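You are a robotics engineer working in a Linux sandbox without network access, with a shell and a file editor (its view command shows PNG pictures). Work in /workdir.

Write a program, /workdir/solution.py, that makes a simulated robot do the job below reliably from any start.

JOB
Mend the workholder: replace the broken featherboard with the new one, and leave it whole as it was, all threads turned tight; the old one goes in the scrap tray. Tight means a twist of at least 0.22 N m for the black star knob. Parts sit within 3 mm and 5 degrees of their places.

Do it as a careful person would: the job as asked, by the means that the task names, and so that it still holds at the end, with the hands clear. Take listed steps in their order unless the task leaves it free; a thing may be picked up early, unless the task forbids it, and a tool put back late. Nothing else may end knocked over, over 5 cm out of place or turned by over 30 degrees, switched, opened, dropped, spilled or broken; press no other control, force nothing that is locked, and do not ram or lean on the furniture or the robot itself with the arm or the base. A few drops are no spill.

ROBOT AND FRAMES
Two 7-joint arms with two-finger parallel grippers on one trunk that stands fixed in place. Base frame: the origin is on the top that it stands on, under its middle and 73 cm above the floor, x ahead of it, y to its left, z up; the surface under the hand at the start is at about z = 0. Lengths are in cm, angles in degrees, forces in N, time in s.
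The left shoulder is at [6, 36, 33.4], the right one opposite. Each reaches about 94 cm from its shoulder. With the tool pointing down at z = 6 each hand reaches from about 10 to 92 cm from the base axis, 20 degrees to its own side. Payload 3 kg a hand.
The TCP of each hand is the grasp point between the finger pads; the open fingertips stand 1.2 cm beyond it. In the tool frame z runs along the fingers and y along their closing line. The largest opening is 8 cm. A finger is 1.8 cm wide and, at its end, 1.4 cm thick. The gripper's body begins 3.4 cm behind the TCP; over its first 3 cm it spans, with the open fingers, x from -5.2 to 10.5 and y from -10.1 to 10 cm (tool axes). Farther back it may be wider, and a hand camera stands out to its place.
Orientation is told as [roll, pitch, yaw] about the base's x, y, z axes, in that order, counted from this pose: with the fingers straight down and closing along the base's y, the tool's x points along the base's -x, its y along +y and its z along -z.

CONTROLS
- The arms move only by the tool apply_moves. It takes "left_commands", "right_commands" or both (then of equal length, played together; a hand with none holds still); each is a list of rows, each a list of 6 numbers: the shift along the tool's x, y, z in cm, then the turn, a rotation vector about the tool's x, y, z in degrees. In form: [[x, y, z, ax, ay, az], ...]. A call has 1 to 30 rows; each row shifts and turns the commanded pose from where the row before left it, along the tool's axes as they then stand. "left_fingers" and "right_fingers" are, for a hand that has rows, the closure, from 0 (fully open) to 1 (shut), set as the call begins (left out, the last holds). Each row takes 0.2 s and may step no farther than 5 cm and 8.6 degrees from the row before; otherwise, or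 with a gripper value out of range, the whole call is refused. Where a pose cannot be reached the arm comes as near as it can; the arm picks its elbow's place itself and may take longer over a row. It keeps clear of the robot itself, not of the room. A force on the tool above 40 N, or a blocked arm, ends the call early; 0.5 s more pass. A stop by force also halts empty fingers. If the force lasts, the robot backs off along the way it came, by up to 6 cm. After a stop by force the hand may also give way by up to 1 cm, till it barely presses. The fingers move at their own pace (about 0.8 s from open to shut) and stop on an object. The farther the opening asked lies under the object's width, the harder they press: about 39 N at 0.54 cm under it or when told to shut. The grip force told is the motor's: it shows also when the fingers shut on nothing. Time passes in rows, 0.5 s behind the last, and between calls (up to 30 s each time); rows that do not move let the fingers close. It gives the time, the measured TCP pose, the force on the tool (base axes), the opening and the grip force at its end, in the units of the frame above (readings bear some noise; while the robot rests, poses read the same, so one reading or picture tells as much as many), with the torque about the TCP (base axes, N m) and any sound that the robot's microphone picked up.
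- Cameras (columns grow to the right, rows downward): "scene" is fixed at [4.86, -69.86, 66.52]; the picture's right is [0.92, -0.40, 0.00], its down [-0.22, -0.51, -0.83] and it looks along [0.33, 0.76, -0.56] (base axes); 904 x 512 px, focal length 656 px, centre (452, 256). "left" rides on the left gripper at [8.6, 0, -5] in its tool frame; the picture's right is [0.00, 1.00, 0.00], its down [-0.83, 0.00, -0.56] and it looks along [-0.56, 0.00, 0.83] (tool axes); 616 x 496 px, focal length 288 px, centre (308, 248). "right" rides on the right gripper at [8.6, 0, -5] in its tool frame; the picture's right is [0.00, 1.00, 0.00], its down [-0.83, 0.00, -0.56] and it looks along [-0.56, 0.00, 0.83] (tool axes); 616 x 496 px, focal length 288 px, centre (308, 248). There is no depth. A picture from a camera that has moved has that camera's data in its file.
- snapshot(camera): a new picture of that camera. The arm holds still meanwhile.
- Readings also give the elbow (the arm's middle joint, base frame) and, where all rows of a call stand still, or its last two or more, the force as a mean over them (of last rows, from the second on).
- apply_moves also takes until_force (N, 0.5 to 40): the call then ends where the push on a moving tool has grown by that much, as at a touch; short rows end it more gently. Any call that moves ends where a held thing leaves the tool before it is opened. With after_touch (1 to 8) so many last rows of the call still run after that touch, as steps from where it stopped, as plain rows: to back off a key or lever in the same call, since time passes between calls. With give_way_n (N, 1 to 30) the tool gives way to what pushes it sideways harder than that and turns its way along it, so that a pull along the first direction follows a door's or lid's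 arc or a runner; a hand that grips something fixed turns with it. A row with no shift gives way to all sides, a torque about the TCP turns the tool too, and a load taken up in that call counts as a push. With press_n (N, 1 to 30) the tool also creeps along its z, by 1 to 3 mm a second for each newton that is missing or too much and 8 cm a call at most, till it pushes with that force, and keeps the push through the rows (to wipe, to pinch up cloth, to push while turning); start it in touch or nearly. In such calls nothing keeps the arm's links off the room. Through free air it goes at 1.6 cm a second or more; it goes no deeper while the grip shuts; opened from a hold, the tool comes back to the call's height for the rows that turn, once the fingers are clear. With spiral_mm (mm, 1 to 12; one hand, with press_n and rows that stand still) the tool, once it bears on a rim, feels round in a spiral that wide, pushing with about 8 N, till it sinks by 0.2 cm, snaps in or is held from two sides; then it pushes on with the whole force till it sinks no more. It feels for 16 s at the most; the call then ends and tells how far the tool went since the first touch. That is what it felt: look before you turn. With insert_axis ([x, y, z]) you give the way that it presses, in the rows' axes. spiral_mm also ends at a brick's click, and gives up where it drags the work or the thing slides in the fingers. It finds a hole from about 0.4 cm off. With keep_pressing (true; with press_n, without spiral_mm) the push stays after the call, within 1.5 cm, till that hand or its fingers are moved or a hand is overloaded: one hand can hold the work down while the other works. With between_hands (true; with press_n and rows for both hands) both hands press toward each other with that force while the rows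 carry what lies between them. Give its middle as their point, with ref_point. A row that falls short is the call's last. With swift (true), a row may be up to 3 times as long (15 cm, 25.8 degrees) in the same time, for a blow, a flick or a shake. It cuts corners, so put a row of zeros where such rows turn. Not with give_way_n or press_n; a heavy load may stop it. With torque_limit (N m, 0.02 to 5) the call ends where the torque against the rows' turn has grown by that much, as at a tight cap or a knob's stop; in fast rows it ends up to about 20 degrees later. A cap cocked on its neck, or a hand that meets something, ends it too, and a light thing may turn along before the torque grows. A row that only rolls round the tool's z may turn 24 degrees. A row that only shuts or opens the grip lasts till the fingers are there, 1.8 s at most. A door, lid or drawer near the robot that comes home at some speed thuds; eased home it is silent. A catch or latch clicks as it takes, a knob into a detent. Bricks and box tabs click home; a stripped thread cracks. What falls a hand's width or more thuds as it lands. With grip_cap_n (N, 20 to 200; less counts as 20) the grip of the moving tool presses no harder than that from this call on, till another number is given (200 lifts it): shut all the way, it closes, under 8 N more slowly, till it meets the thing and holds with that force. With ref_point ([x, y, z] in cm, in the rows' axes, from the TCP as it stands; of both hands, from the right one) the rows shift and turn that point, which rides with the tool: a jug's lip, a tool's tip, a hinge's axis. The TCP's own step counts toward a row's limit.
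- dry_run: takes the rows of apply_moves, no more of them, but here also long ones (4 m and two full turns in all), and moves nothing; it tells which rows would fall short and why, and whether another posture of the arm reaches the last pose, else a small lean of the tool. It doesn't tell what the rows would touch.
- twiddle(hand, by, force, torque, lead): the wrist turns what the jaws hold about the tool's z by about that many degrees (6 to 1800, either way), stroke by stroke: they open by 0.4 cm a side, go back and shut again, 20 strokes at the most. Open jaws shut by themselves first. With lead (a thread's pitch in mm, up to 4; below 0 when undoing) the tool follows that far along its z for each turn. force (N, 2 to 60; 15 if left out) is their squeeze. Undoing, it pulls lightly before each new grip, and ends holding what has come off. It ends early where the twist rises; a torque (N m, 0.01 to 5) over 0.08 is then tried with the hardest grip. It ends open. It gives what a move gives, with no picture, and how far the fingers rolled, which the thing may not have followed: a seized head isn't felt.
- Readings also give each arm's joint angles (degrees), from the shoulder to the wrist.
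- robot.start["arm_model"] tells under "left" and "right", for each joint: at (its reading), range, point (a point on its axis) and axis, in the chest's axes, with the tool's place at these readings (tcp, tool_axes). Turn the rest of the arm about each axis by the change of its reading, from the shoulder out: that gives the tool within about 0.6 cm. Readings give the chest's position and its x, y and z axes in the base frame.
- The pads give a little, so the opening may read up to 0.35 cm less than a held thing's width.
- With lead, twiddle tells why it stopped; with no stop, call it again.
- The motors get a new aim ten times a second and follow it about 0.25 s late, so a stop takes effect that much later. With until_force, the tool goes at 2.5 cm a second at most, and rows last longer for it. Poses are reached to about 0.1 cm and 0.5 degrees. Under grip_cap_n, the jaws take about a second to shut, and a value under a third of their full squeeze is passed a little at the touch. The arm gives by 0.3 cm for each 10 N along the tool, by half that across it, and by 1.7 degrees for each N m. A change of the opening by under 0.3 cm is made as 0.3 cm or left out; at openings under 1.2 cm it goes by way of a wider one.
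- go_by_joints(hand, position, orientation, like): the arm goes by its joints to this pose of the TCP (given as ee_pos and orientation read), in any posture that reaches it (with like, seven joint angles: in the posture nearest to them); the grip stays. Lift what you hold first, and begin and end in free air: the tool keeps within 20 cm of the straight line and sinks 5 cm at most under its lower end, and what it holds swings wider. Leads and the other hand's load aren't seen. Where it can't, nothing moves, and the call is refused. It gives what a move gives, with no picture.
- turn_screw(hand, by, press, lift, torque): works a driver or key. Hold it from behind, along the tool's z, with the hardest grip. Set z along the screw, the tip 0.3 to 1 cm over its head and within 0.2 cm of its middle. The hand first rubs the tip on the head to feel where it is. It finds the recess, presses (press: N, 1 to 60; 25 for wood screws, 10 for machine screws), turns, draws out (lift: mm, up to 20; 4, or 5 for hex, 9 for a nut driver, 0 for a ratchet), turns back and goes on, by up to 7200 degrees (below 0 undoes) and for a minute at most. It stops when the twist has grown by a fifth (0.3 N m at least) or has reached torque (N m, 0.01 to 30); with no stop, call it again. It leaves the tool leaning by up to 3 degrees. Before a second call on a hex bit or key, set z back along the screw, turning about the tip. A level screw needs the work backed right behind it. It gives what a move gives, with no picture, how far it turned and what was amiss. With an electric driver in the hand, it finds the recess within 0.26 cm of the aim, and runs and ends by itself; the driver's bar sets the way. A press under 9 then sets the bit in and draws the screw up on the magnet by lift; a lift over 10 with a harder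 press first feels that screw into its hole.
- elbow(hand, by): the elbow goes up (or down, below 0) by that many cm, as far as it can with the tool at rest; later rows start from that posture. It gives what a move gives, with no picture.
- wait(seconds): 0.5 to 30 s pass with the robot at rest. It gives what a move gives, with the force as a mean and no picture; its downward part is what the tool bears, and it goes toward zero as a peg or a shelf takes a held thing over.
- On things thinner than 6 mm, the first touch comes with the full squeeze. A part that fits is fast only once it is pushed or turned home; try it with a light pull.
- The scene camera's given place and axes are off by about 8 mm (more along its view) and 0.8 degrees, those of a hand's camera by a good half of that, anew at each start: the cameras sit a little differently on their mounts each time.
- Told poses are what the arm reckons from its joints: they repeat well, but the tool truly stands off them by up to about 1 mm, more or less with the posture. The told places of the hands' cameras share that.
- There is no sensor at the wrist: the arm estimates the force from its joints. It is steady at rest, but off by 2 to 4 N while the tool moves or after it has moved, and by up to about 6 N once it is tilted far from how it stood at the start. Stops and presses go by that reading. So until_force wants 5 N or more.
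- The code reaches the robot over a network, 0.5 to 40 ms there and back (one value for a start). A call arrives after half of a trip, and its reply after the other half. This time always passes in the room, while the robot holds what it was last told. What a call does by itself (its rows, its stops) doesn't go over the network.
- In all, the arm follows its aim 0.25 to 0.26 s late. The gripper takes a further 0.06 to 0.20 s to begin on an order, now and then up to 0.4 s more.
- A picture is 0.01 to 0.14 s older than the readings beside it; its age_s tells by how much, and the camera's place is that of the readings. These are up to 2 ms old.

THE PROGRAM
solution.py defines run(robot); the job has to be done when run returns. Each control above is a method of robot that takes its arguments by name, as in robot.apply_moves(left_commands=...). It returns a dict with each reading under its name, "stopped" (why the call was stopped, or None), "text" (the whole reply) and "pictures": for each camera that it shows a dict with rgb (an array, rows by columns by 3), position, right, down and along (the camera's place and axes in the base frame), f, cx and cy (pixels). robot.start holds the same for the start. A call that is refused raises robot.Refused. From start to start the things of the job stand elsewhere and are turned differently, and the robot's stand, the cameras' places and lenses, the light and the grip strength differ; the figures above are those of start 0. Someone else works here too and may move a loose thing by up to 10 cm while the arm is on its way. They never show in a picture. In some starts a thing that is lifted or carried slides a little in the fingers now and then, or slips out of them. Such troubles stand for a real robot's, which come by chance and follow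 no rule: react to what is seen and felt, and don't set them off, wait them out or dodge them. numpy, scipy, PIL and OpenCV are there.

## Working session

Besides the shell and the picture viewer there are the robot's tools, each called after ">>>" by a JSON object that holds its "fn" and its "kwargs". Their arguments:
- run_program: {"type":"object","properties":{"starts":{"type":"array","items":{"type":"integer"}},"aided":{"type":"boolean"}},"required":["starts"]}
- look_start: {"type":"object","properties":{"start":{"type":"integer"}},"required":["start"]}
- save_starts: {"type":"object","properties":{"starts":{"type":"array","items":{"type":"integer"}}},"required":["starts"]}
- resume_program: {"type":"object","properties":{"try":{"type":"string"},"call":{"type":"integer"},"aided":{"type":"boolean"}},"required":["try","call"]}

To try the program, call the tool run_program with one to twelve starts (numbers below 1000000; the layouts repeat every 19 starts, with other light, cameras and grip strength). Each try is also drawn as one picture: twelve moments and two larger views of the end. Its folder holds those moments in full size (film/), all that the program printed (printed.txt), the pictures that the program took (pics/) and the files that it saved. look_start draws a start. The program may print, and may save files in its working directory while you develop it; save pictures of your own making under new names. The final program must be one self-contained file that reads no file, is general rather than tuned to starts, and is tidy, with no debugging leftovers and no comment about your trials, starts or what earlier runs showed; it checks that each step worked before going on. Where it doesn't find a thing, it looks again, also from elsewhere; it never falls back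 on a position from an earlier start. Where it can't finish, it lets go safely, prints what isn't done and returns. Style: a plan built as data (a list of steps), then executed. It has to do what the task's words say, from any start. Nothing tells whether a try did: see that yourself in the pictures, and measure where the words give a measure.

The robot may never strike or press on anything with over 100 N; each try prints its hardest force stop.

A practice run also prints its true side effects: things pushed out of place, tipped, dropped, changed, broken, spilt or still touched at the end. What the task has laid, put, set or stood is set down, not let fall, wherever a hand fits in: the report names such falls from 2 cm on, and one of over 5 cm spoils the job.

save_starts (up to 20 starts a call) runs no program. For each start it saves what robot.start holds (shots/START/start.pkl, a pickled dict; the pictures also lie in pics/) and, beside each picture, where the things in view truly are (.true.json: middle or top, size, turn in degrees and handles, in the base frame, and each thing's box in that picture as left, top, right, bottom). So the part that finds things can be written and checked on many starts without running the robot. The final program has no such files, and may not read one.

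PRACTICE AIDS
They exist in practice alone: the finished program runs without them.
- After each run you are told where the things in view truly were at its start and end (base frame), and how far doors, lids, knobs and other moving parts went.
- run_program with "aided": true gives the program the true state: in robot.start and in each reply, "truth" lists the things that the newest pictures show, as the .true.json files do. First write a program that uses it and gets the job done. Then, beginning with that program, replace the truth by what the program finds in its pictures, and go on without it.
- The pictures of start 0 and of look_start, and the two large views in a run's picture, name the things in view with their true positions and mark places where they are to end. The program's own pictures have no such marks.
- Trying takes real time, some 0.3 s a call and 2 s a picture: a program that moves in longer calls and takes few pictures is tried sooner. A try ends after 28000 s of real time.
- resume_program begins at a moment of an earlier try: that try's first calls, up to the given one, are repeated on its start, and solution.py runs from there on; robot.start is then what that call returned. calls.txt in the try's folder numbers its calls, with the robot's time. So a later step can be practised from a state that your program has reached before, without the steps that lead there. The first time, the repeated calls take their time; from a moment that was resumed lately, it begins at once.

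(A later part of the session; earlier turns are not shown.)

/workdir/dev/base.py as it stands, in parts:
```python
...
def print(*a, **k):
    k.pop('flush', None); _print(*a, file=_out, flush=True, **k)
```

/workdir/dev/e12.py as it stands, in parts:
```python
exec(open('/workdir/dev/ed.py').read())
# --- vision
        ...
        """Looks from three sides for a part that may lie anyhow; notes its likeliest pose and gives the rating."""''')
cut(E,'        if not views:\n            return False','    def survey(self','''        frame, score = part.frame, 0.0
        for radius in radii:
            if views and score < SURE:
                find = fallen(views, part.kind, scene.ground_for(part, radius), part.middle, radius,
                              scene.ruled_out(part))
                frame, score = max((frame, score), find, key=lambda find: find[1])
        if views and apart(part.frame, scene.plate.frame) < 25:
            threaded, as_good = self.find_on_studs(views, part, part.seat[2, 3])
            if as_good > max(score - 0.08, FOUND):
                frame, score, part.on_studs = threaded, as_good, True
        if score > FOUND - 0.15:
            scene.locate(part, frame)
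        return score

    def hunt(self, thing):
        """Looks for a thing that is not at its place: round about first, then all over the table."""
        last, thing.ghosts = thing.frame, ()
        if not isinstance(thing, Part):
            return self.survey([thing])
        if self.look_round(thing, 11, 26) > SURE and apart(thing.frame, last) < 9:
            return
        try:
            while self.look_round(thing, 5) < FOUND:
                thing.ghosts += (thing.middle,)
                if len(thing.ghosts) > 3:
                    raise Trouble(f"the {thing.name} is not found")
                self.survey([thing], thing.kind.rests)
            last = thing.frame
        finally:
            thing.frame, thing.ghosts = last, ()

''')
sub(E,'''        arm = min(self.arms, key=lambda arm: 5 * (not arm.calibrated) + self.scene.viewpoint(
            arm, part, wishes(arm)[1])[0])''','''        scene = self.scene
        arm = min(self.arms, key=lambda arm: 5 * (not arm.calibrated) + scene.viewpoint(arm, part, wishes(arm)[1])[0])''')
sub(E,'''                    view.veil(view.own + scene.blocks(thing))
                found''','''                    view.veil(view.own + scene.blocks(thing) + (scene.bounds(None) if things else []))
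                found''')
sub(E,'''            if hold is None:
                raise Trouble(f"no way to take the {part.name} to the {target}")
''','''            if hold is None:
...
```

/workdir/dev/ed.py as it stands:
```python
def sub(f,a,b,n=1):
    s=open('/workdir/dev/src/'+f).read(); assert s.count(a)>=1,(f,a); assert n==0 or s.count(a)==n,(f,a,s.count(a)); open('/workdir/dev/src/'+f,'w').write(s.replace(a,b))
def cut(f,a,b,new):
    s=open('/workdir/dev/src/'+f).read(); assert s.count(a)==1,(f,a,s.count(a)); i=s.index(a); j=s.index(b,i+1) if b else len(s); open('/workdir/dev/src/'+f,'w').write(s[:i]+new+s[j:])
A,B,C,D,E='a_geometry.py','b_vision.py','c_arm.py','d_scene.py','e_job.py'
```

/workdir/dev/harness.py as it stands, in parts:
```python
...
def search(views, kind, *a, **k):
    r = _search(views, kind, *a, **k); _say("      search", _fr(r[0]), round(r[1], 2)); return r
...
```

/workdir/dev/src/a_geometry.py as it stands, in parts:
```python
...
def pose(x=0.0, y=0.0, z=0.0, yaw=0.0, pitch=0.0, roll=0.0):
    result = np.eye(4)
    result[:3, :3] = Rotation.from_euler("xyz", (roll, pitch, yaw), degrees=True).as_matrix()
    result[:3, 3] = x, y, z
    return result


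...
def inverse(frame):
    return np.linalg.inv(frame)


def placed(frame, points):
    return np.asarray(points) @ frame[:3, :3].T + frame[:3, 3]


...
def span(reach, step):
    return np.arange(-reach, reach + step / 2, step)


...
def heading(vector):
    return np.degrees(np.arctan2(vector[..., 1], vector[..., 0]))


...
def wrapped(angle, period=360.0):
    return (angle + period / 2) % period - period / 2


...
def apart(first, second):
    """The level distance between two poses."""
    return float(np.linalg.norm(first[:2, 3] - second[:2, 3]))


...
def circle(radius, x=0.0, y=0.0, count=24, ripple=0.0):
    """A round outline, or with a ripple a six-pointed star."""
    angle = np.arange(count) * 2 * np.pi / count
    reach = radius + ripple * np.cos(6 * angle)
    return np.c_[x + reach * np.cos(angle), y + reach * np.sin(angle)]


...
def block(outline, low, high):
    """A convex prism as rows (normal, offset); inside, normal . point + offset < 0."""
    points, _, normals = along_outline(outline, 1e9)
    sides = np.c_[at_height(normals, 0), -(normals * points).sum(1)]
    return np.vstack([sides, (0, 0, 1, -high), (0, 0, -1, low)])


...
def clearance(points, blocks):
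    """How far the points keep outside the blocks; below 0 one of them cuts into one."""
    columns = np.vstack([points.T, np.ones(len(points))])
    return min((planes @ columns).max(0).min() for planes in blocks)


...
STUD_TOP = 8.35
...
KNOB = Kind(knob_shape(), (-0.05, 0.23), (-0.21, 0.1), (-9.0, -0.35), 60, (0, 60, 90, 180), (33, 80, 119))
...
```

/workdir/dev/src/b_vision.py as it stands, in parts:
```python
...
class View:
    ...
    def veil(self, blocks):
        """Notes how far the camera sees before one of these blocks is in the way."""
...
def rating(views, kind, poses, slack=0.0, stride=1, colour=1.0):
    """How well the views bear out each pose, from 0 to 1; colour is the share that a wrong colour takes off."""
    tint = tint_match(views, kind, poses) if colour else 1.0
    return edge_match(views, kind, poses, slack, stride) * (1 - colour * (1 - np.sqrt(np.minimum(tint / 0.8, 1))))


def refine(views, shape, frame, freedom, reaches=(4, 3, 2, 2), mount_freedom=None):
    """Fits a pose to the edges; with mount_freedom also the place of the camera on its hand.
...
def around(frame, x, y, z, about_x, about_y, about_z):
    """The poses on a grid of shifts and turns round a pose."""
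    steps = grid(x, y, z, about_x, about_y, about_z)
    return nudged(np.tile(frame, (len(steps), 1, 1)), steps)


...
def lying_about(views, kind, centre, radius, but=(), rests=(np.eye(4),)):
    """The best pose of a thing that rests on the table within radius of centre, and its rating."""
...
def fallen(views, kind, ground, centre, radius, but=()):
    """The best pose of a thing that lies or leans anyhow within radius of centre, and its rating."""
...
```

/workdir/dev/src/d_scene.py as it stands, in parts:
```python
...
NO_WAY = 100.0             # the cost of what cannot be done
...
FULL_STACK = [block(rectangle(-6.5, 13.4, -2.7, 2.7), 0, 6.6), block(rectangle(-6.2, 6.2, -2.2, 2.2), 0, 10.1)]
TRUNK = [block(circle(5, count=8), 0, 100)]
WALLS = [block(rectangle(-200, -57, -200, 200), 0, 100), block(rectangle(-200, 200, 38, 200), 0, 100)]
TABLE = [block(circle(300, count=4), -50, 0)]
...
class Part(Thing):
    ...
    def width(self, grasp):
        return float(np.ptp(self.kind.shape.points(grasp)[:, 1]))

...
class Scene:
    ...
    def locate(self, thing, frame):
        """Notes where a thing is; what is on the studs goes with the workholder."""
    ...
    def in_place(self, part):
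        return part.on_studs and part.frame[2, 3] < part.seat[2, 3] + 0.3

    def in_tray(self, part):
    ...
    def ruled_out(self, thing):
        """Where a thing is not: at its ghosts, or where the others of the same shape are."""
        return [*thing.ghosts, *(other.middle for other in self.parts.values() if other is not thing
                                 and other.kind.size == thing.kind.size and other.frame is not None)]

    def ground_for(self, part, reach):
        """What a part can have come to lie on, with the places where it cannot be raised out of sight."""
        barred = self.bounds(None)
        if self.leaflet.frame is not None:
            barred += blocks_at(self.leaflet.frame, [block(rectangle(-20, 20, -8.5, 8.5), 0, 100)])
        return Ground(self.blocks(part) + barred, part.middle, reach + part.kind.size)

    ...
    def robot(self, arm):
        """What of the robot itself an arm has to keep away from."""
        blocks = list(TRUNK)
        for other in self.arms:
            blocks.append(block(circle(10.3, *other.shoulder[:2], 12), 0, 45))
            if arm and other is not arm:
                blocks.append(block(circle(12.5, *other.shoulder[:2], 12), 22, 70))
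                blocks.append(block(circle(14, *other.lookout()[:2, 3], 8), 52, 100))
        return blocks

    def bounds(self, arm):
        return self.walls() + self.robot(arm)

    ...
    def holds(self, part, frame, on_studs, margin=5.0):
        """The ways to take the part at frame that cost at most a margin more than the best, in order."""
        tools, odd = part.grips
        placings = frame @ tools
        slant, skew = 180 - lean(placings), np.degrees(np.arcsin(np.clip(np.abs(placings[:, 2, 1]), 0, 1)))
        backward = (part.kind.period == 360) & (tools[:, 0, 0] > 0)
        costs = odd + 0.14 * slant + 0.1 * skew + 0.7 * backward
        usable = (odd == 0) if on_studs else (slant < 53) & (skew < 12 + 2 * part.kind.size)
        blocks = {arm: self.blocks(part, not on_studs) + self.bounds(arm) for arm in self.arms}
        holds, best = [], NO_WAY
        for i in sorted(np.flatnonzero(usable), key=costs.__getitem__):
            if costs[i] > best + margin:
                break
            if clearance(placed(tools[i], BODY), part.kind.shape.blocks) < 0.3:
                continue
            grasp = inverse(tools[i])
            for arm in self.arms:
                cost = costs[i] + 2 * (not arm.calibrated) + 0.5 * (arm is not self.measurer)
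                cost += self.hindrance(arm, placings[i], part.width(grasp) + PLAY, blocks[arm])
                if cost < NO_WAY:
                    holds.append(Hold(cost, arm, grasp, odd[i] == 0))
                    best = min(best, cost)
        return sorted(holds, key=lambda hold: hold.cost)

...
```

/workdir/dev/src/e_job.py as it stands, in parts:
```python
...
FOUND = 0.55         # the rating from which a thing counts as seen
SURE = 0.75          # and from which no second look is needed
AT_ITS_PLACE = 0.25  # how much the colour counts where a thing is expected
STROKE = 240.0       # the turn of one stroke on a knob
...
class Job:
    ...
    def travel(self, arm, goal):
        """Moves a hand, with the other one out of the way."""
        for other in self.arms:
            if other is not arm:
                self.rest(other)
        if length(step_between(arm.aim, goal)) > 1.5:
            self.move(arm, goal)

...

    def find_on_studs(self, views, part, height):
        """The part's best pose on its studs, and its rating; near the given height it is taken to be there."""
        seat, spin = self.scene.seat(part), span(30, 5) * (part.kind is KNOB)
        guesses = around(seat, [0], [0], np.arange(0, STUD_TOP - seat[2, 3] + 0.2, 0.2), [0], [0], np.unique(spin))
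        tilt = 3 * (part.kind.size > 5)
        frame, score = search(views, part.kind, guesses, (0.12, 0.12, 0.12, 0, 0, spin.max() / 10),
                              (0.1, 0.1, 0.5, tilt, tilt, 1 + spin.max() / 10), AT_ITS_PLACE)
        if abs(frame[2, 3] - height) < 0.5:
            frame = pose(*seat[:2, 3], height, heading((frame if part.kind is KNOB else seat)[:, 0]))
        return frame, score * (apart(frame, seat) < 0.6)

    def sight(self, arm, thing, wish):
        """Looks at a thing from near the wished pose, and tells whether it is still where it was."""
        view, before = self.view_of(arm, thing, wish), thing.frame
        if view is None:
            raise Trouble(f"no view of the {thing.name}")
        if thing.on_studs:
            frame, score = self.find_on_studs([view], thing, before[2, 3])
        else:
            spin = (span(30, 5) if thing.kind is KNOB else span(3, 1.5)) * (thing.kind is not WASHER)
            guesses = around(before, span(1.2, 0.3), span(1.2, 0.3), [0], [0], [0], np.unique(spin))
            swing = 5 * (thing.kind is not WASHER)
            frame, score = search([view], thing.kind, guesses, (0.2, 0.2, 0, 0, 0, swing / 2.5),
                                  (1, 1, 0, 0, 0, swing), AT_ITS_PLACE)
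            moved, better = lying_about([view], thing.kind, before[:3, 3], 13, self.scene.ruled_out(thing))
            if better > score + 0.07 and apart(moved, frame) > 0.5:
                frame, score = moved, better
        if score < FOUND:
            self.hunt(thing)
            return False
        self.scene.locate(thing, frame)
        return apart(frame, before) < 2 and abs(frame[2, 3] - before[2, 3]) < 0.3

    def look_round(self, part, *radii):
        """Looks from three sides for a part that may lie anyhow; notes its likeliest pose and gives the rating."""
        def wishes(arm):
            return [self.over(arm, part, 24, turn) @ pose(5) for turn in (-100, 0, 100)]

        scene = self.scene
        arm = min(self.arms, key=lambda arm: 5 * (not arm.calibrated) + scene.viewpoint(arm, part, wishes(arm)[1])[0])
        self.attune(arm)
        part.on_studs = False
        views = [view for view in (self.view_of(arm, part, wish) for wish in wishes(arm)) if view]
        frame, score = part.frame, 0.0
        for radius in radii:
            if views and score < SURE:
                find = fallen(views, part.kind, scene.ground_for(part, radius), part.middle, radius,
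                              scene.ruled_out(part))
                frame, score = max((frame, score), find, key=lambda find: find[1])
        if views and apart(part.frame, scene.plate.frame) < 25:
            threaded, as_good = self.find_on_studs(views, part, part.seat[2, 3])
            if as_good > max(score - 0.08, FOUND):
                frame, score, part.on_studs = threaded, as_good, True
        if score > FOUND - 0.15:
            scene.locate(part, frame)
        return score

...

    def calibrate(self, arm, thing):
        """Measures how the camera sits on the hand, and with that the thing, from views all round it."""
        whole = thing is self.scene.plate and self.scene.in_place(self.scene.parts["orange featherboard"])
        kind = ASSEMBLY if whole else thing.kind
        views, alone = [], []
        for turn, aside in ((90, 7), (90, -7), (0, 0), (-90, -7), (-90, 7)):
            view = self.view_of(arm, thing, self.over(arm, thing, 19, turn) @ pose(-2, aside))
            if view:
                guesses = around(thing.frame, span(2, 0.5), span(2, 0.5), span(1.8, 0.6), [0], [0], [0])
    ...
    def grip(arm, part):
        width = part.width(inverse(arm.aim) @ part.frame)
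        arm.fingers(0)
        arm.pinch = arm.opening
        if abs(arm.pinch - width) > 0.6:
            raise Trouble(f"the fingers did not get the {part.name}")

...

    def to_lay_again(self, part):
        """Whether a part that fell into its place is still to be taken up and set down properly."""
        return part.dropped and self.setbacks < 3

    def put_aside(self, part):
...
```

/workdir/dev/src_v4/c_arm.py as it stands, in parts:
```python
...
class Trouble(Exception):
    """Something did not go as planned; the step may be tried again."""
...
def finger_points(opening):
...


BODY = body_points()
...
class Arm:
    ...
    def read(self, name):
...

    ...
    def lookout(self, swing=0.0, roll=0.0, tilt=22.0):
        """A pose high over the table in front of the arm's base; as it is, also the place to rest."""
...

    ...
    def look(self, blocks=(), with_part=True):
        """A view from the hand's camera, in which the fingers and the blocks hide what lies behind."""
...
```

```bash
cd /workdir && cat dev/src/a_geometry.py; cat dev/harness.py; cat dev/inj_drop.py
```

```text
"""Mend the workholder: swap the broken featherboard for the new one.

Lengths are in cm, angles in degrees and forces in N. A pose is a 4 x 4 matrix.
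A part's own frame lies on its underside, midway between its holes, with x toward
the feathers. The workholder's frame lies on the table, midway between the studs.
"""
import itertools
from dataclasses import dataclass
from functools import cached_property

import cv2
import numpy as np
from scipy.optimize import least_squares
from scipy.spatial.transform import Rotation


# ---------------------------------------------------------------- geometry

def pose(x=0.0, y=0.0, z=0.0, yaw=0.0, pitch=0.0, roll=0.0):
    result = np.eye(4)
    result[:3, :3] = Rotation.from_euler("xyz", (roll, pitch, yaw), degrees=True).as_matrix()
    result[:3, 3] = x, y, z
    return result


def twists(steps):
    """Poses from rows of a shift and a rotation vector."""
    steps = np.asarray(steps, float)
    result = np.tile(np.eye(4), steps.shape[:-1] + (1, 1))
    result[..., :3, :3] = Rotation.from_rotvec(steps[..., 3:], degrees=True).as_matrix()
    result[..., :3, 3] = steps[..., :3]
    return result


def step_between(start, end):
    """The shift and the rotation vector that lead from start to end, in start's axes."""
    step = inverse(start) @ end
    return np.r_[step[:3, 3], Rotation.from_matrix(step[:3, :3]).as_rotvec(degrees=True)]


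def inverse(frame):
    return np.linalg.inv(frame)


def placed(frame, points):
    return np.asarray(points) @ frame[:3, :3].T + frame[:3, 3]


def shifted(frame, x=0.0, y=0.0, z=0.0):
    return pose(x, y, z) @ frame


def turned(frame, pivot, yaw, z=0.0):
    """A pose turned about the upright line through pivot, and raised."""
    return pose(*pivot[:2], z, yaw) @ pose(*-np.asarray(pivot[:2])) @ frame


def placed_at_each(frames, points):
    return points @ frames[:, :3, :3].transpose(0, 2, 1) + frames[:, None, :3, 3]


def grid(*ranges):
    return np.array(list(itertools.product(*ranges)), float)


def span(reach, step):
    return np.arange(-reach, reach + step / 2, step)


def disc(centre, radius, step):
    """Points on the table within radius of centre."""
    points = grid(span(radius, step), span(radius, step))
    return at_height(points[length(points) <= radius + 1e-6] + centre[:2], 0)


def length(vectors):
    return np.linalg.norm(vectors, axis=-1)


def unit(vectors):
    return vectors / length(vectors)[..., None]


def heading(vector):
    return np.degrees(np.arctan2(vector[..., 1], vector[..., 0]))


def corner(side, other, opposite):
    """The angle between two sides of a triangle."""
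    return np.degrees(np.arccos(np.clip((side ** 2 + other ** 2 - opposite ** 2) / (2 * side * other), -1, 1)))


def wrapped(angle, period=360.0):
    return (angle + period / 2) % period - period / 2


def lean(frame):
    """The angle between a frame's z and straight up."""
    return np.degrees(np.arccos(np.clip(frame[..., 2, 2], -1, 1)))


def apart(first, second):
    """The level distance between two poses."""
    return float(np.linalg.norm(first[:2, 3] - second[:2, 3]))


def rectangle(x0, x1, y0, y1):
    return np.array([(x0, y0), (x1, y0), (x1, y1), (x0, y1)], float)


def circle(radius, x=0.0, y=0.0, count=24, ripple=0.0):
    """A round outline, or with a ripple a six-pointed star."""
    angle = np.arange(count) * 2 * np.pi / count
    reach = radius + ripple * np.cos(6 * angle)
    return np.c_[x + reach * np.cos(angle), y + reach * np.sin(angle)]


def along_outline(outline, spacing):
    """Points, tangents and outward normals round an anticlockwise outline."""
    points, tangents = [], []
    for start, end in zip(outline, np.roll(outline, -1, axis=0)):
        count = int(np.ceil(np.linalg.norm(end - start) / spacing))
        points.extend(start + (end - start) * (i + 0.5) / count for i in range(count))
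        tangents.extend([unit(end - start)] * count)
    tangents = np.array(tangents)
    return np.array(points), tangents, tangents[:, ::-1] * (1, -1)


def at_height(points, z):
    return np.c_[points, np.full(len(points), float(z))]


def block(outline, low, high):
    """A convex prism as rows (normal, offset); inside, normal . point + offset < 0."""
    points, _, normals = along_outline(outline, 1e9)
    sides = np.c_[at_height(normals, 0), -(normals * points).sum(1)]
    return np.vstack([sides, (0, 0, 1, -high), (0, 0, -1, low)])


def blocks_at(frame, blocks):
    back = inverse(frame)
    return [planes @ back for planes in blocks]


def clearance(points, blocks):
    """How far the points keep outside the blocks; below 0 one of them cuts into one."""
    columns = np.vstack([points.T, np.ones(len(points))])
    return min((planes @ columns).max(0).min() for planes in blocks)


def first_hit(rays, blocks):
    """How many times its length each ray from the origin runs before it meets a block."""
    columns = rays.reshape(-1, 3).T
    depth = np.full(columns.shape[1], 1e4)
    for planes in blocks:
        rate = planes[:, :3] @ columns + 1e-9
        reach = -planes[:, 3:] / rate
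        enter = np.where(rate < 0, reach, 0).max(0)
        leave = np.where(rate > 0, reach, np.inf).min(0)
        depth = np.where(leave > np.maximum(enter, 0), np.minimum(depth, enter), depth)
    return depth.reshape(rays.shape[:-1])


class Ground:
    """The height of whatever stands on the table round a centre."""
    SKY = 1e4

    def __init__(self, blocks, centre, reach, cell=0.2):
        self.corner, self.cell = centre[:2] - reach, cell
        x, y = np.meshgrid(span(reach, cell), span(reach, cell), indexing="ij")
        rays = np.dstack([x, y, np.full(x.shape, -self.SKY)])
        depth = first_hit(rays, blocks_at(inverse(pose(*centre[:2], self.SKY)), blocks))
        self.heights = np.maximum(self.SKY * (1 - depth), 0).astype(np.float32)

    def cells(self, points):
        cells = np.clip((points[..., :2] - self.corner) / self.cell + 0.5, 0, len(self.heights) - 1).astype(int)
        return cells[..., 0], cells[..., 1]

    def under(self, points):
        return self.heights[self.cells(points)]

    def lift_for(self, points):
        """How far each set of points has to rise to rest on the ground."""
        return (self.under(points) - points[..., 2]).max(-1)

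    def room_round(self, points):
        """How much bare table lies round each set of points."""
        room = cv2.distanceTransform((self.heights < 0.1).astype(np.uint8), cv2.DIST_L2, 5)
        return self.cell * room[self.cells(points)].min(-1)


# ---------------------------------------------------------------- shapes

class Shape:
    """What the cameras and the planner know of a rigid thing."""

    def __init__(self):
        self.edges = np.zeros((0, 4, 3))   # point, tangent, normals of the two faces
        self.skin = np.zeros((0, 2, 3))    # point, normal: where its colour shows
        self.blocks = []

    def line(self, outline, z, up=1, spacing=0.5, walled=False):
        """Adds an edge that runs round an outline on a face, or round the face."""
        points, tangents, normals = along_outline(outline, spacing)
        cap = np.tile((0.0, 0.0, up), (len(points), 1))
        wall = at_height(normals, 0) if walled else cap
        edges = np.stack([at_height(points, z), at_height(tangents, 0), cap, wall], 1)
        self.edges = np.concatenate([self.edges, edges])
        return self

    def paint(self, points, normals):
        skin = np.stack(np.broadcast_arrays(points, np.asarray(normals, float)), 1)
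        self.skin = np.concatenate([self.skin, skin])
        return self

    def prism(self, outline, low, high, spacing=0.5, core=None, painted=None):
        """Adds a prism; core is a convex stand-in for its outline, painted its coloured line."""
        self.line(outline, high, 1, spacing, True).line(outline, low, -1, spacing, True)
        self.blocks.append(block(outline if core is None else core, low, high))
        if painted is not None:
            points, _, _ = along_outline(painted, 4 * spacing)
            self.paint(at_height(points, high), (0, 0, 1)).paint(at_height(points, low), (0, 0, -1))
        return self

    def holes(self, places, radius, low, high):
        for x in places:
            rim = circle(radius, x, count=12)
            self.line(rim, high).line(rim, low, -1)
        return self

    def add(self, other, frame):
        """Takes in another shape, placed at frame."""
        edges, skin = other.edges @ frame[:3, :3].T, other.skin @ frame[:3, :3].T
        edges[:, 0] += frame[:3, 3]
        skin[:, 0] += frame[:3, 3]
        self.edges = np.concatenate([self.edges, edges])
        self.skin = np.concatenate([self.skin, skin])
        self.blocks += blocks_at(frame, other.blocks)
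        return self

    def points(self, frame):
        return placed(frame, self.edges[:, 0])


STUDS = (-4.0, 4.0)
STUD_TOP = 8.35
PITCH = 0.125
TRAY_FLOOR = 0.4


def board_shape():
    outline = np.array([(-6.5, -2.7), (10.65, -2.7), (13.35, 2.7), (-6.5, 2.7)])
    shape = Shape().prism(outline, 0, 1.4, painted=rectangle(-5.7, 6.0, -1.7, 1.7))
    return shape.holes(STUDS, 0.45, 0, 1.4)


def spacer_shape():
    shape = Shape().prism(rectangle(-6, 6, -2, 2), 0, 2, painted=rectangle(-5.3, 5.3, -1.2, 1.2))
    return shape.holes(STUDS, 0.45, 0, 2)


def washer_shape():
    shape = Shape().prism(circle(1.4), 0, 0.8, core=circle(1.45, count=8), painted=circle(1, count=10))
    points, _, normals = along_outline(circle(1.4, count=10), 1)
    return shape.paint(at_height(points, 0.4), at_height(normals, 0)).holes([0], 0.5, 0, 0.8)


def knob_shape():
    star = circle(1.79, count=48, ripple=0.3)
    shape = Shape().prism(star, 1.38, 2.7, core=circle(2.15, count=6), painted=circle(1.2, count=12))
    hub = circle(1.1, count=20)
    shape.line(hub, 0, -1, walled=True).blocks.append(block(circle(1.1, count=8), 0, 1.38))
    points, _, normals = along_outline(circle(1.6, count=10), 2)
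    return shape.paint(at_height(points, 2.05), at_height(normals, 0))


def plate_shape():
    shape = Shape().prism(rectangle(-9, 16, -6, 6), 0, 1.8, 0.7, painted=rectangle(-8.3, 15.3, -5.7, 5.4))
    shape.line(rectangle(5.5, 11.55, -5.42, -3.6), 1.8, spacing=0.4)
    for x, y in itertools.product((-7.5, 14.53), (-4.5, 4.5)):
        shape.line(circle(0.4, x, y, 10), 1.8)
    return shape


def tray_shape():
    shape = Shape().prism(rectangle(-12, 12, -5.5, 5.5), 0, 3, 0.8)
    walls = ((-12, 12, -5.5, -5.2), (-12, 12, 5.2, 5.5), (-12, -11.7, -5.5, 5.5), (11.7, 12, -5.5, 5.5))
    shape.blocks = [block(rectangle(*wall), 0, 3) for wall in walls]
    shape.blocks.append(block(rectangle(-12, 12, -5.5, 5.5), 0, TRAY_FLOOR))
    floor, _, _ = along_outline(rectangle(-10.5, 10.5, -4, 4), 2)
    return shape.paint(at_height(floor, 2), (0, 0, 1))


def leaflet_shape():
    """A card tent, of which only the printed face is matched."""
    face = Shape().line(rectangle(-21, 21, 0, 29.7), 0, spacing=1.5)
    face.paint(grid((-20.4, -10, 0, 10, 20.4), (1, 6, 13, 20, 24), [0]), (0, 0, 1))
    shape = Shape().add(face, pose(0, -9.65, roll=63.2))
    tent = block(np.array([(-9.65, 0), (9.65, 0), (3.75, 26.5)]), -21, 21)
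    shape.blocks = blocks_at(pose(yaw=90, roll=90), [tent])
    return shape


@dataclass(eq=False)
class Kind:
    """A sort of thing: its shape, its colour and its symmetry."""
    shape: Shape
    red: tuple              # range of log(red / green)
    blue: tuple             # range of log(blue / green)
    light: tuple            # range of log(brightness / that of the surroundings)
    period: float = 360.0   # the turn about z that leaves it as it was
    rolls: tuple = (0,)     # the turns about x at which it can lie
    tips: tuple = (75,)     # the leans at which it tips from one way of lying to the next

    @cached_property
    def size(self):
        """How far it reaches from its origin."""
        return float(np.linalg.norm(self.shape.edges[:, 0, :2], axis=1).max())

    @cached_property
    def middle(self):
        points = self.shape.edges[:, 0]
        return (points.min(0) + points.max(0)) / 2

    @cached_property
    def rests(self):
        """Its poses when it lies on the table in each way that it can."""
        frames = [pose(roll=roll) for roll in self.rolls]
        return [shifted(frame, z=-self.shape.points(frame)[:, 2].min()) for frame in frames]


ANY = (-9.0, 9.0)
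BOARD_WAYS = (360, (0, 180, 90, -90), (75, 105))
PLATE = Kind(plate_shape(), (-0.3, 0.08), (-0.45, -0.1), ANY)
LEAFLET = Kind(leaflet_shape(), (0.0, 0.2), (-0.25, 0.0), (-0.15, 9.0))
TRAY = Kind(tray_shape(), (0.45, 1.6), (-0.45, 0.0), ANY, 180)
NEW_BOARD = Kind(board_shape(), (-0.05, 0.3), (-0.5, 0.0), (0.15, 9.0), *BOARD_WAYS)
OLD_BOARD = Kind(board_shape(), (0.15, 0.55), (-0.55, -0.1), (-9.0, 0.4), *BOARD_WAYS)
ORANGE_BOARD = Kind(board_shape(), (0.5, 1.6), (-1.6, -0.3), ANY, *BOARD_WAYS)
SPACER = Kind(spacer_shape(), (0.36, 0.75), (-0.55, -0.15), (-9.0, 0.2), 180, (0, 90), (63,))
WASHER = Kind(washer_shape(), (0.15, 0.56), (-3.0, -0.75), ANY, 0, (0, 90))
KNOB = Kind(knob_shape(), (-0.05, 0.23), (-0.21, 0.1), (-9.0, -0.35), 60, (0, 60, 90, 180), (33, 80, 119))
ASSEMBLY = Kind(Shape().add(PLATE.shape, pose()).add(ORANGE_BOARD.shape, pose(z=5.2)), ANY, ANY, ANY)


# ======== development harness (never in the final file)
import pickle as _pk, time as _tm, traceback as _tb
_log = open("log.txt", "w")
_n = [0, 0]
def _say(*a): print(*a, file=_log, flush=True)
def _r(x, d=2): return np.round(np.asarray(x, float), d).tolist()
def _fr(F): return None if F is None else (_r(F[:3, 3]), round(float(heading(F[:, 0])), 1), round(float(lean(F)), 1))
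class _Proxy:
    def __init__(s, robot): s._r = robot; s.start = robot.start; s.Refused = robot.Refused; s.last = robot.start; s.truth = {}
    def __getattr__(s, name):
        def f(**kw):
            try: r = getattr(s._r, name)(**kw)
            except s.Refused as e: _say("!! REFUSED", name, e); raise
            _n[0] += 1
            if name == "snapshot":
                h = kw["camera"]; p = dict(r["pictures"][h]); p["rgb"] = cv2.imencode(".png", p["rgb"])[1]
                d = {k: v for k, v in s.last.items() if k not in ("pictures", "arm_model")}; d["truth"] = r.get("truth", [])
                j = _JOB[0]; arm = next((a for a in j.arms if a.side == h), None)
                _pk.dump({"pic": p, "read": d, "hand": h, "mount": arm and arm.mount, "lens": arm and arm.lens, "held": arm and arm.part and (arm.part.name, arm.grasp),
                          "frames": {t.name: (t.frame, t.on_studs) for t in [j.scene.plate, j.scene.tray, j.scene.leaflet, *j.scene.parts.values()]}}, open("s%03d.pkl" % _n[1], "wb"))
                _say(f"    #{_n[0]} snap s{_n[1]:03d}"); _n[1] += 1
                for o in r.get("truth", []):
                    if "centre" in o:
                        key = (o["name"], *o["centre"], o["yaw"], o["tilt"])
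                        if key not in s.truth: s.truth[key] = 1; _say("      T", *key)
                return r
            h = kw.get("hand") or ("left" if "left_commands" in kw else "right")
            if h + "_ee_pos" in r:
                s.last = r
                o = {k.replace(h + "_", ""): (len(v) if "commands" in k else _r(v, 0 if k == "like" else 2)) for k, v in kw.items() if k not in ("hand", "insert_axis", "orientation")}
                _say(f"    #{_n[0]} {name[:7]} {h[0]} {o} t{r['clock']}", r[h + "_ee_pos"], r[h + "_orientation"], "F", r[h + "_wrist_force"], "Mz", r[h + "_moment"][2], "w", r[h + "_grip_width"], "q", _r(r[h + "_joint angles"], 0), ("STOP " + r["stopped"][:200]) if r["stopped"] else "")
                x = [l for l in r["text"].split("\n") if not l.startswith(("left_", "right_", "chest", "clock", "left joints", "right joints", "truth")) and l != r["stopped"] and l.strip() and l not in s.truth]
                for l in x:
                    if l.startswith("stops so"): s.truth[l] = 1
                if x: _say("      X", [l[:200] for l in x[:5]])
            return r
        return f
_JOB = [None]
def _trace(cls, name, show=lambda s, a, r: ""):
    orig = getattr(cls, name)
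    def f(s, *a, **k):
        lab = name + " " + " ".join(x.name if isinstance(x, Thing) else x.side if isinstance(x, Arm) else x if isinstance(x, str) else "" for x in a)
        t = _tm.process_time()
        if name == "attempt": _JOB[0] = s; _say("==", lab, "call", _n[0])
        try: r = orig(s, *a, **k)
        except (Trouble, ValueError) as e:
            if not getattr(e, "told", 0): e.told = 1; _say("!! TROUBLE in", lab, ":", e if isinstance(e, Trouble) else _tb.format_exc())
            raise
        if name != "attempt" and show: _say("  >", lab, show(s, a, r), "cpu %.1f" % (_tm.process_time() - t))
        return r
    setattr(cls, name, f)
_search = search
def search(views, kind, *a, **k):
    r = _search(views, kind, *a, **k); _say("      search", _fr(r[0]), round(r[1], 2)); return r
_trace(Job, "attempt")
_trace(Job, "survey", lambda s, a, r: [(t.name, _fr(t.frame)) for t in (s.scene.plate, s.scene.leaflet, s.scene.tray, s.scene.parts["new featherboard"])])
_trace(Job, "calibrate", lambda s, a, r: (_fr(a[1].frame), _r(step_between(np.eye(4), a[0].mount))))
_trace(Job, "sight", lambda s, a, r: (bool(r), _fr(a[1].frame)))
_trace(Job, "hunt", lambda s, a, r: _fr(a[0].frame))
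_trace(Job, "look_in_hand", lambda s, a, r: (_r(a[0].grasp[:3, 3]), _r(step_between(DOWN, a[0].grasp)[3:], 1), round(float(lean(DOWN @ a[0].grasp)), 1)))
_trace(Scene, "route", lambda s, a, r: (r[0] and (r[0].arm.side, round(float(r[0].cost), 1), _fr(inverse(r[0].grasp) @ DOWN)), r[1] and _fr(r[1][0][1])))
_trace(Job, "remeasure", lambda s, a, r: _fr(s.scene.plate.frame))
_trace(Job, "look_round", lambda s, a, r: (round(r, 2), a[0].on_studs, _fr(a[0].frame)))
for _m in ("take", "set_down", "slide_on", "unscrew", "start_thread", "screw_down", "twist_tight", "put_aside", "scrap", "fit", "screw_on", "measure_workholder", "recover", "withdraw", "empty_hands", "unload"):
    _trace(Job, _m, None)
_trace(Scene, "haul", lambda s, a, r: ("??", r and (r[0].side, _fr(r[1]), _r(r[2], 1))))
_by_cost = by_cost
def by_cost(options):
    r = _by_cost(options)
    if r and isinstance(r[0][1], tuple) and len(r[0][1]) == 2 and isinstance(r[0][1][1], list) and (len(r[0][1][1]) > 1 or r[0][0] > 2.5):
        _say("  ?? crossing options", len(r), "cost %.2f" % r[0][0], "legs", len(r[0][1][1]))
    return r
_run = run
def run(robot):
    try: _run(_Proxy(robot))
    except Exception:
        _say(_tb.format_exc()); print(_tb.format_exc()[-600:])
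    _say("END")

_rng = np.random.default_rng()
_dropped = set()
_bring = Job.bring_over
def _bring_over(self, arm, target, places):
    place = _bring(self, arm, target, places)
    key = (arm.part.name, target)
    if key not in _dropped and not arm.stopover:
        _dropped.add(key)
        if _rng.random() < _P(arm.part, target):
            tilt = _rng.uniform(0, 45) * (1 if arm.part.kind.size < 5 else 0.4)
            goal = arm.aim @ pose(pitch=tilt, roll=_rng.uniform(-15, 15))
            _say("!! INJECT drop", key, round(tilt))
            arm.glide(shifted(goal, *_rng.uniform(-2, 2, 2), 1))
            arm.fingers(8); arm.fingers(0)
            self.check_grip(arm)
    return place
Job.bring_over = _bring_over
_P = lambda part, target: 0.45
```

```bash
cd /workdir && cp -r dev/src dev/src_v5 && ls runs 2>/dev/null | head -3; ls | head -30; cat dev/ov.sh; cat dev/tr.sh; cat dev/hh.sh; cat dev/plansim.py
```

```text
002_start0
003_start0
004_start0
dev
layouts.txt
m.png
m0.png
m1.png
pics
runs
shots
solution.py
start0
#!/bin/bash
# ov.sh RUNNUMBER : troubles of every start
for d in /workdir/runs/$1_start*; do echo "--- ${d##*/} $(grep -E '^ +#' $d/log.txt | tail -1 | grep -oE '#[0-9]+')"; awk '/^ +#[0-9]+/ {c=$1} /^==/ {s=$3" "$4" "$5} /!!|Traceback|Error/ {sub(/!! TROUBLE in /,""); print "  " c, "[" s "]", $0}' $d/log.txt | sed 's/featherboard/fb/g' | cut -c1-170 | head -${N:-8}; done
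#!/bin/bash
# tr.sh RUN [FROM TO]: story of troubles
awk -v a=${2:-0} -v b=${3:-9999} '/^ +#[0-9]+/ {c=substr($1,2)+0} c>=a && c<=b && /!!|\?\?|look_round|Traceback|Error/ {print c, $0}' /workdir/runs/$1/log.txt | grep -v 'left the fingers' | sed -E "s/featherboard/fb/g; s/ cpu .*//; s/ +/ /g; s/!! //; s/TROUBLE in //; s/[(),']//g; s/\.0([] ])/\1/g; s/> look_round/LR/" | cut -c1-${W:-120} | head -${N:-40}
#!/bin/bash
cd /workdir; rm -f /tmp/bad_*; export OMP_NUM_THREADS=1 OPENBLAS_NUM_THREADS=1
(timeout 560 python3 dev/hunts.py $1 0 2 "$2" > /tmp/a.txt 2>&1 &  timeout 560 python3 dev/hunts.py $1 1 2 "$2" > /tmp/b.txt 2>&1; wait)
cat /tmp/a.txt /tmp/b.txt | grep -v '^ok' | sort -k4,4 | head -20; echo ok: $(cat /tmp/a.txt /tmp/b.txt | grep '^ok' | sort -k4,4 -k8,8 | awk '{print substr($4,1,1) $6 $8}' | sed -E 's,/[0-9]+s,:,')
python3 -c "
exec(open('/workdir/dev/lib.py').read())
F=sorted(glob.glob('/tmp/bad_*'))
if F: save([cv2.imread(f)[...,::-1] for f in F],2)"
import glob,sys,pickle,re,time,ast
exec(''.join(open(f).read() for f in sorted(glob.glob('/workdir/dev/src/[a-e]_*.py'))))
np.set_printoptions(precision=1,suppress=True,linewidth=220)
L=pickle.load(open('/workdir/dev/lay.pkl','rb')); L[16]['scrap tray']=([27,18,0],-90)
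class Fake:
    Refused=RuntimeError
    def __init__(s,n): s.start=pickle.load(open(f'/workdir/shots/{n}/start.pkl','rb'))
def setup(n):
    j=Job(Fake(n)); sc=j.scene; t=L[n]
    f=lambda k:pose(*t[k][0][:2],0,t[k][1])
    sc.locate(sc.plate,f('walnut spacer')); sc.leaflet.frame=f('featherboard leaflet'); sc.tray.frame=f('scrap tray')@pose(yaw=90)
    sc.parts['new featherboard'].frame=f('new featherboard')@pose(-3.4)
    return j
def drawmap(sc,marks=()):
    im=np.full((330,260,3),255,'u1'); P=lambda p:(np.c_[(p[:,0]+15)*2.4,(80-p[:,1])*2.4]).astype('i4')
    for t in [sc.plate,sc.leaflet,sc.tray,*sc.parts.values()]:
        if t.frame is None or t.on_studs: continue
        pts=t.kind.shape.points(t.frame) if t is not sc.leaflet else placed(t.frame,at_height(rectangle(-21,21,-9.6,9.6),0))
        col={'o':(0,140,255),'n':(0,200,200),'s':(0,0,160),'w':(0,120,0)}.get(t.name[0],(0,0,0))
        cv2.polylines(im,[cv2.convexHull(P(pts))],True,col)
    for c,r in (((0,0),7),((6,36),9),((6,-36),9)): cv2.polylines(im,[P(circle(r,*c))],True,(128,128,128))
    cv2.polylines(im,[P(placed(sc.plate.frame,at_height(rectangle(-58,80,-46,39),0)))],True,(255,0,0))
    return im
def sim(n):
    j=setup(n); sc=j.scene; out=[]; t0=time.process_time(); im=None
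    holds=[sc.holds(p,p.frame,True) for p in sc.parts.values() if p.on_studs]
    costs=[sum(min([h.cost for h in s if h.arm is a],default=NO_WAY) for s in holds) for a in j.arms]
    a=j.arms[int(np.argmin(costs))]; a.calibrated=True; sc.measurer=a
    sc.reserve([p for p in sc.parts.values() if p.on_studs and p.kind is not OLD_BOARD])
    for step in PLAN:
        if step[0] not in('put_aside','scrap','fit','screw_on'): continue
        if step[0]=='scrap': im=drawmap(sc)
        p=sc.parts[step[1]]; target={'put_aside':'table','scrap':'tray'}.get(step[0],'studs')
        for _ in range(4):
            hold,stop=sc.route(p,target)
            if hold is None: out.append(f'{p.name[:8]}:FAIL'); print(n,*out); return drawmap(sc)
            hold.arm.calibrated=True
            if p.on_studs or target=='studs' and not stop: sc.measurer=hold.arm
            p.on_studs=False; hold.arm.part=p
            c,pl=sc.berth(hold.arm,p,hold.grasp,'table' if stop else target,stop or sc.places(p,target)); hold.arm.part=None
            p.frame=pl; out.append(f"{''.join(w[0] for w in p.name.split())}:{hold.arm.side[0].upper()}{hold.cost:.0f}+{c:.0f}{'>' if stop else ''}")
            if not stop: p.on_studs=target=='studs'; break
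    print(n,*out,'cpu %.0f'%(time.process_time()-t0),flush=True); return im
if __name__=='__main__':
    ns=[int(a) for a in sys.argv[1:]] or range(19)
    ims=[]
    for n in ns:
        im=sim(n); cv2.putText(im,str(n),(5,20),0,.7,(0,0,0)); ims.append(im)
    while len(ims)%7 and len(ims)>7: ims.append(ims[0]*0+255)
    cv2.imwrite('/workdir/m.png',np.vstack([np.hstack(ims[i:i+7]) for i in range(0,len(ims),7)]))
```

```bash
cd /workdir && python3 - <<'EOF'
import glob,re,collections
# distribution of pinch widths after a shut, and of in-hand / on-stud ratings
W=collections.Counter()
for f in glob.glob('runs/01[26]_start*/log.txt')+glob.glob('runs/022_start*/log.txt'):
    step=''
    for l in open(f):
        if l.startswith('=='): step=l.split()[-3]
        m=re.search(r"'fingers': 1.0\}.* w ([0-9.]+) q",l)
        if m: W[(step,round(float(m.group(1))*20)/20)]+=1
for s in sorted({k[0] for k in W}): print(s,sorted((k[1],n) for k,n in W.items() if k[0]==s))
EOF
```

```text
featherboard [(0.0, 18), (0.3, 3), (5.3, 19), (5.35, 69), (5.4, 15), (5.65, 3)]
knob [(0.0, 6), (3.7, 42), (3.75, 639), (3.8, 57), (3.85, 22), (3.9, 27), (3.95, 23), (4.0, 5), (4.05, 2), (4.1, 6), (4.15, 5), (4.2, 13)]
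spacer [(0.0, 10), (1.95, 1), (2.0, 1), (3.9, 8), (3.95, 38)]
washer [(0.0, 9), (2.5, 27), (2.55, 8), (2.6, 16), (2.65, 7), (2.7, 27), (2.75, 1)]
```

```bash
cd /workdir && python3 - <<'EOF'
exec(open('/workdir/dev/ed.py').read())
# grip check
sub(E,'''        if abs(arm.pinch - width) > 0.6:
            raise Trouble(f"the fingers did not get the {part.name}")''',
'''        if not -0.6 < arm.pinch - width < (0.6 if part.kind is KNOB else 0.15):
            raise Trouble(f"the fingers did not get the {part.name}, or not it alone")''')
# nothing between finger and part
sub(D,'''            if clearance(placed(tools[i], BODY), part.kind.shape.blocks) < 0.3:
                continue
            grasp = inverse(tools[i])
''','''            grasp = inverse(tools[i])
            closing = placed(placings[i], finger_points(part.width(grasp) + 0.5))
            if clearance(placed(tools[i], BODY), part.kind.shape.blocks) < 0.3 or clearance(closing, others) < 0.1:
                continue
''')
sub(D,'''        blocks = {arm: self.blocks(part, not on_studs) + self.bounds(arm) for arm in self.arms}
        holds, best = [], NO_WAY
''','''        others = self.blocks(part, not on_studs)
        blocks = {arm: others + self.bounds(arm) for arm in self.arms}
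        holds, best = [], NO_WAY
''')
sub(D,'''        return part.on_studs and part.frame[2, 3] < part.seat[2, 3] + 0.3
''','''        wrong_way = part.kind.period == 360 and part.frame[:, 0] @ self.plate.frame[:, 0] < 0
        return part.on_studs and part.frame[2, 3] < part.seat[2, 3] + 0.3 and not wrong_way
''')
cut(E,'    def find_on_studs','    def sight','''    def find_on_studs(self, views, part, height):
        """The part's best pose on its studs, and its rating; near the given height it is taken to be there."""
        seat, kind = self.scene.seat(part), part.kind
        spins = span(30, 5) if kind is KNOB else (0, 180) if kind.period == 360 else (0,)
        guesses = around(seat, [0], [0], np.arange(0, STUD_TOP - seat[2, 3] + 0.2, 0.2), [0], [0], spins)
        tilt, swing = 3 * (kind.size > 5), 3 * (kind is KNOB)
        frame, score = search(views, kind, guesses, (0.12, 0.12, 0.12, 0, 0, swing),
                              (0.1, 0.1, 0.5, tilt, tilt, 1 + swing), AT_ITS_PLACE)
        if abs(frame[2, 3] - height) < 0.5:
            yaw = heading(frame[:, 0])
            frame = pose(*seat[:2, 3], height, yaw - wrapped(yaw - heading(seat[:, 0]), 180) * (kind is not KNOB))
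        return frame, score * (apart(frame, seat) < 0.6)

''')
sub(E,'''            moved, better = lying_about([view], thing.kind, before[:3, 3], 13, self.scene.ruled_out(thing))
''','''            rests = [pose(z=height) for height in {0.0, round(before[2, 3], 1)}]
            moved, better = lying_about([view], thing.kind, before[:3, 3], 13, self.scene.ruled_out(thing), rests)
''')
cut(E,'''        frame, score = part.frame, 0.0
        for radius''','    def calibrate','''        if not views:
            return 0.0
        frame = refine(views, part.kind.shape, part.frame, (1, 1, 0, 0, 0, 5))[0]
        finds = [(frame, rating(views, part.kind, frame[None])[0] - 0.03)]
        for radius in radii:
            ground = scene.ground_for(part, radius)
            finds.append(fallen(views, part.kind, ground, part.middle, radius, scene.ruled_out(part)))
            if finds[-1][1] > SURE:
                break
        frame, score = max(finds, key=lambda find: find[1])
        if apart(part.frame, scene.plate.frame) < 25:
            threaded, as_good = self.find_on_studs(views, part, part.seat[2, 3])
            if as_good > max(score - 0.08, FOUND):
                frame, score, part.on_studs = threaded, as_good, True
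        if score > FAINT - 0.08:
            scene.locate(part, frame)
        return score

    def hunt(self, thing):
        """Looks for a thing that is not at its place: round about first, then all over the table."""
        if not isinstance(thing, Part):
            return self.survey([thing])
        best, thing.ghosts = (0.0, thing.frame), ()
        if self.look_round(thing, 11, 26) > SURE and apart(thing.frame, best[1]) < 9:
            return
        try:
            while True:
                best = max(best, (self.look_round(thing, 5), thing.frame), key=lambda find: find[0])
                thing.ghosts += (thing.middle,)
                if best[0] > FOUND or len(thing.ghosts) > 3 or self.scan([thing], thing.kind.rests):
                    break
        finally:
            thing.frame, thing.ghosts = best[1], ()
        if best[0] < FAINT:
            raise Trouble(f"the {thing.name} is not found")

    def scan(self, things, rests=(np.eye(4),)):
        """Looks for things from high above, from more and more places; gives those that were not found."""
        scene, missing, views = self.scene, list(things), []
        for swing, roll, tilt in ((0, 0, 22), (35, 0, 22), (0, 70, 5), (0, -70, 5), (0, 0, 0), (35, -70, 5)):
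            for arm in [self.holder] if self.holder else self.arms:
                self.travel(arm, arm.lookout(swing, roll, tilt))
                views.append(arm.look())
            for thing in list(missing):
                for view in views:
                    view.veil(view.own + scene.blocks(thing) + (scene.bounds(None) if len(things) == 1 else []))
                found = [lying_about([view], thing.kind, np.array([40.0, 0, 0]), 85, scene.ruled_out(thing), rests)
                         for view in views[-2:]]
                frames = np.array([frame for frame, _ in found])
                scores = rating(views, thing.kind, frames, 0.8) * [score > FOUND for _, score in found]
                if scores.max() > 0.65:
                    scene.locate(thing, frames[scores.argmax()])
                    missing.remove(thing)
                elif thing is scene.plate:
                    break
            if not missing:
                break
        return missing

    def survey(self, things=None):
        """Finds the things on the table; only the leaflet can be done without."""
        scene = self.scene
        missing = self.scan(things or (scene.plate, scene.leaflet, scene.tray, scene.parts["new featherboard"]))
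        if missing and missing != [scene.leaflet]:
            raise Trouble(f"the {missing[0].name} is nowhere to be seen")

''')
sub(E,'''SURE = 0.75          # and from which no second look is needed
''','''SURE = 0.75          # from which no second look is needed
FAINT = 0.48         # and from which a find is worth a try when there is no better one
''')
sub(D,'''TRUNK = [block(circle(5, count=8), 0, 100)]
''','')
sub(D,'''        blocks = list(TRUNK)
''','''        blocks = [block(circle(5 if arm else 8, count=8), 0, 100)]
''')
sub(D,'''        """What of the robot itself an arm has to keep away from."""''','''        """What of the robot itself an arm has to keep away from, or with no arm a part."""''')
sub(E,'''    def to_lay_again(self, part):
        """Whether a part that fell into its place is still to be taken up and set down properly."""
        return part.dropped and self.setbacks < 3
''','''    def to_lay_again(self, part):
        """Whether a part that fell into its place is still to be taken up and set down properly."""
        return part.dropped and self.setbacks < 3 and bool(self.scene.holds(part, part.frame, part.on_studs))
''')
EOF
grep -n "ruled_out\|ghosts" dev/src/*.py | cut -c1-150
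```

```text
dev/src/d_scene.py:25:    ghosts: tuple = ()        # places where it has just been looked for in vain
dev/src/d_scene.py:151:    def ruled_out(self, thing):
dev/src/d_scene.py:152:        """Where a thing is not: at its ghosts, or where the others of the same shape are."""
dev/src/d_scene.py:153:        return [*thing.ghosts, *(other.middle for other in self.parts.values() if other is not thing
dev/src/e_job.py:121:            moved, better = lying_about([view], thing.kind, before[:3, 3], 13, self.scene.ruled_out(thing), rests)
dev/src/e_job.py:146:            finds.append(fallen(views, part.kind, ground, part.middle, radius, scene.ruled_out(part)))
dev/src/e_job.py:162:        best, thing.ghosts = (0.0, thing.frame), ()
dev/src/e_job.py:168:                thing.ghosts += (thing.middle,)
dev/src/e_job.py:169:                if best[0] > FOUND or len(thing.ghosts) > 3 or self.scan([thing], thing.kind.rests):
dev/src/e_job.py:172:            thing.frame, thing.ghosts = best[1], ()
dev/src/e_job.py:186:                found = [lying_about([view], thing.kind, np.array([40.0, 0, 0]), 85, scene.ruled_out(thing), rests)
```

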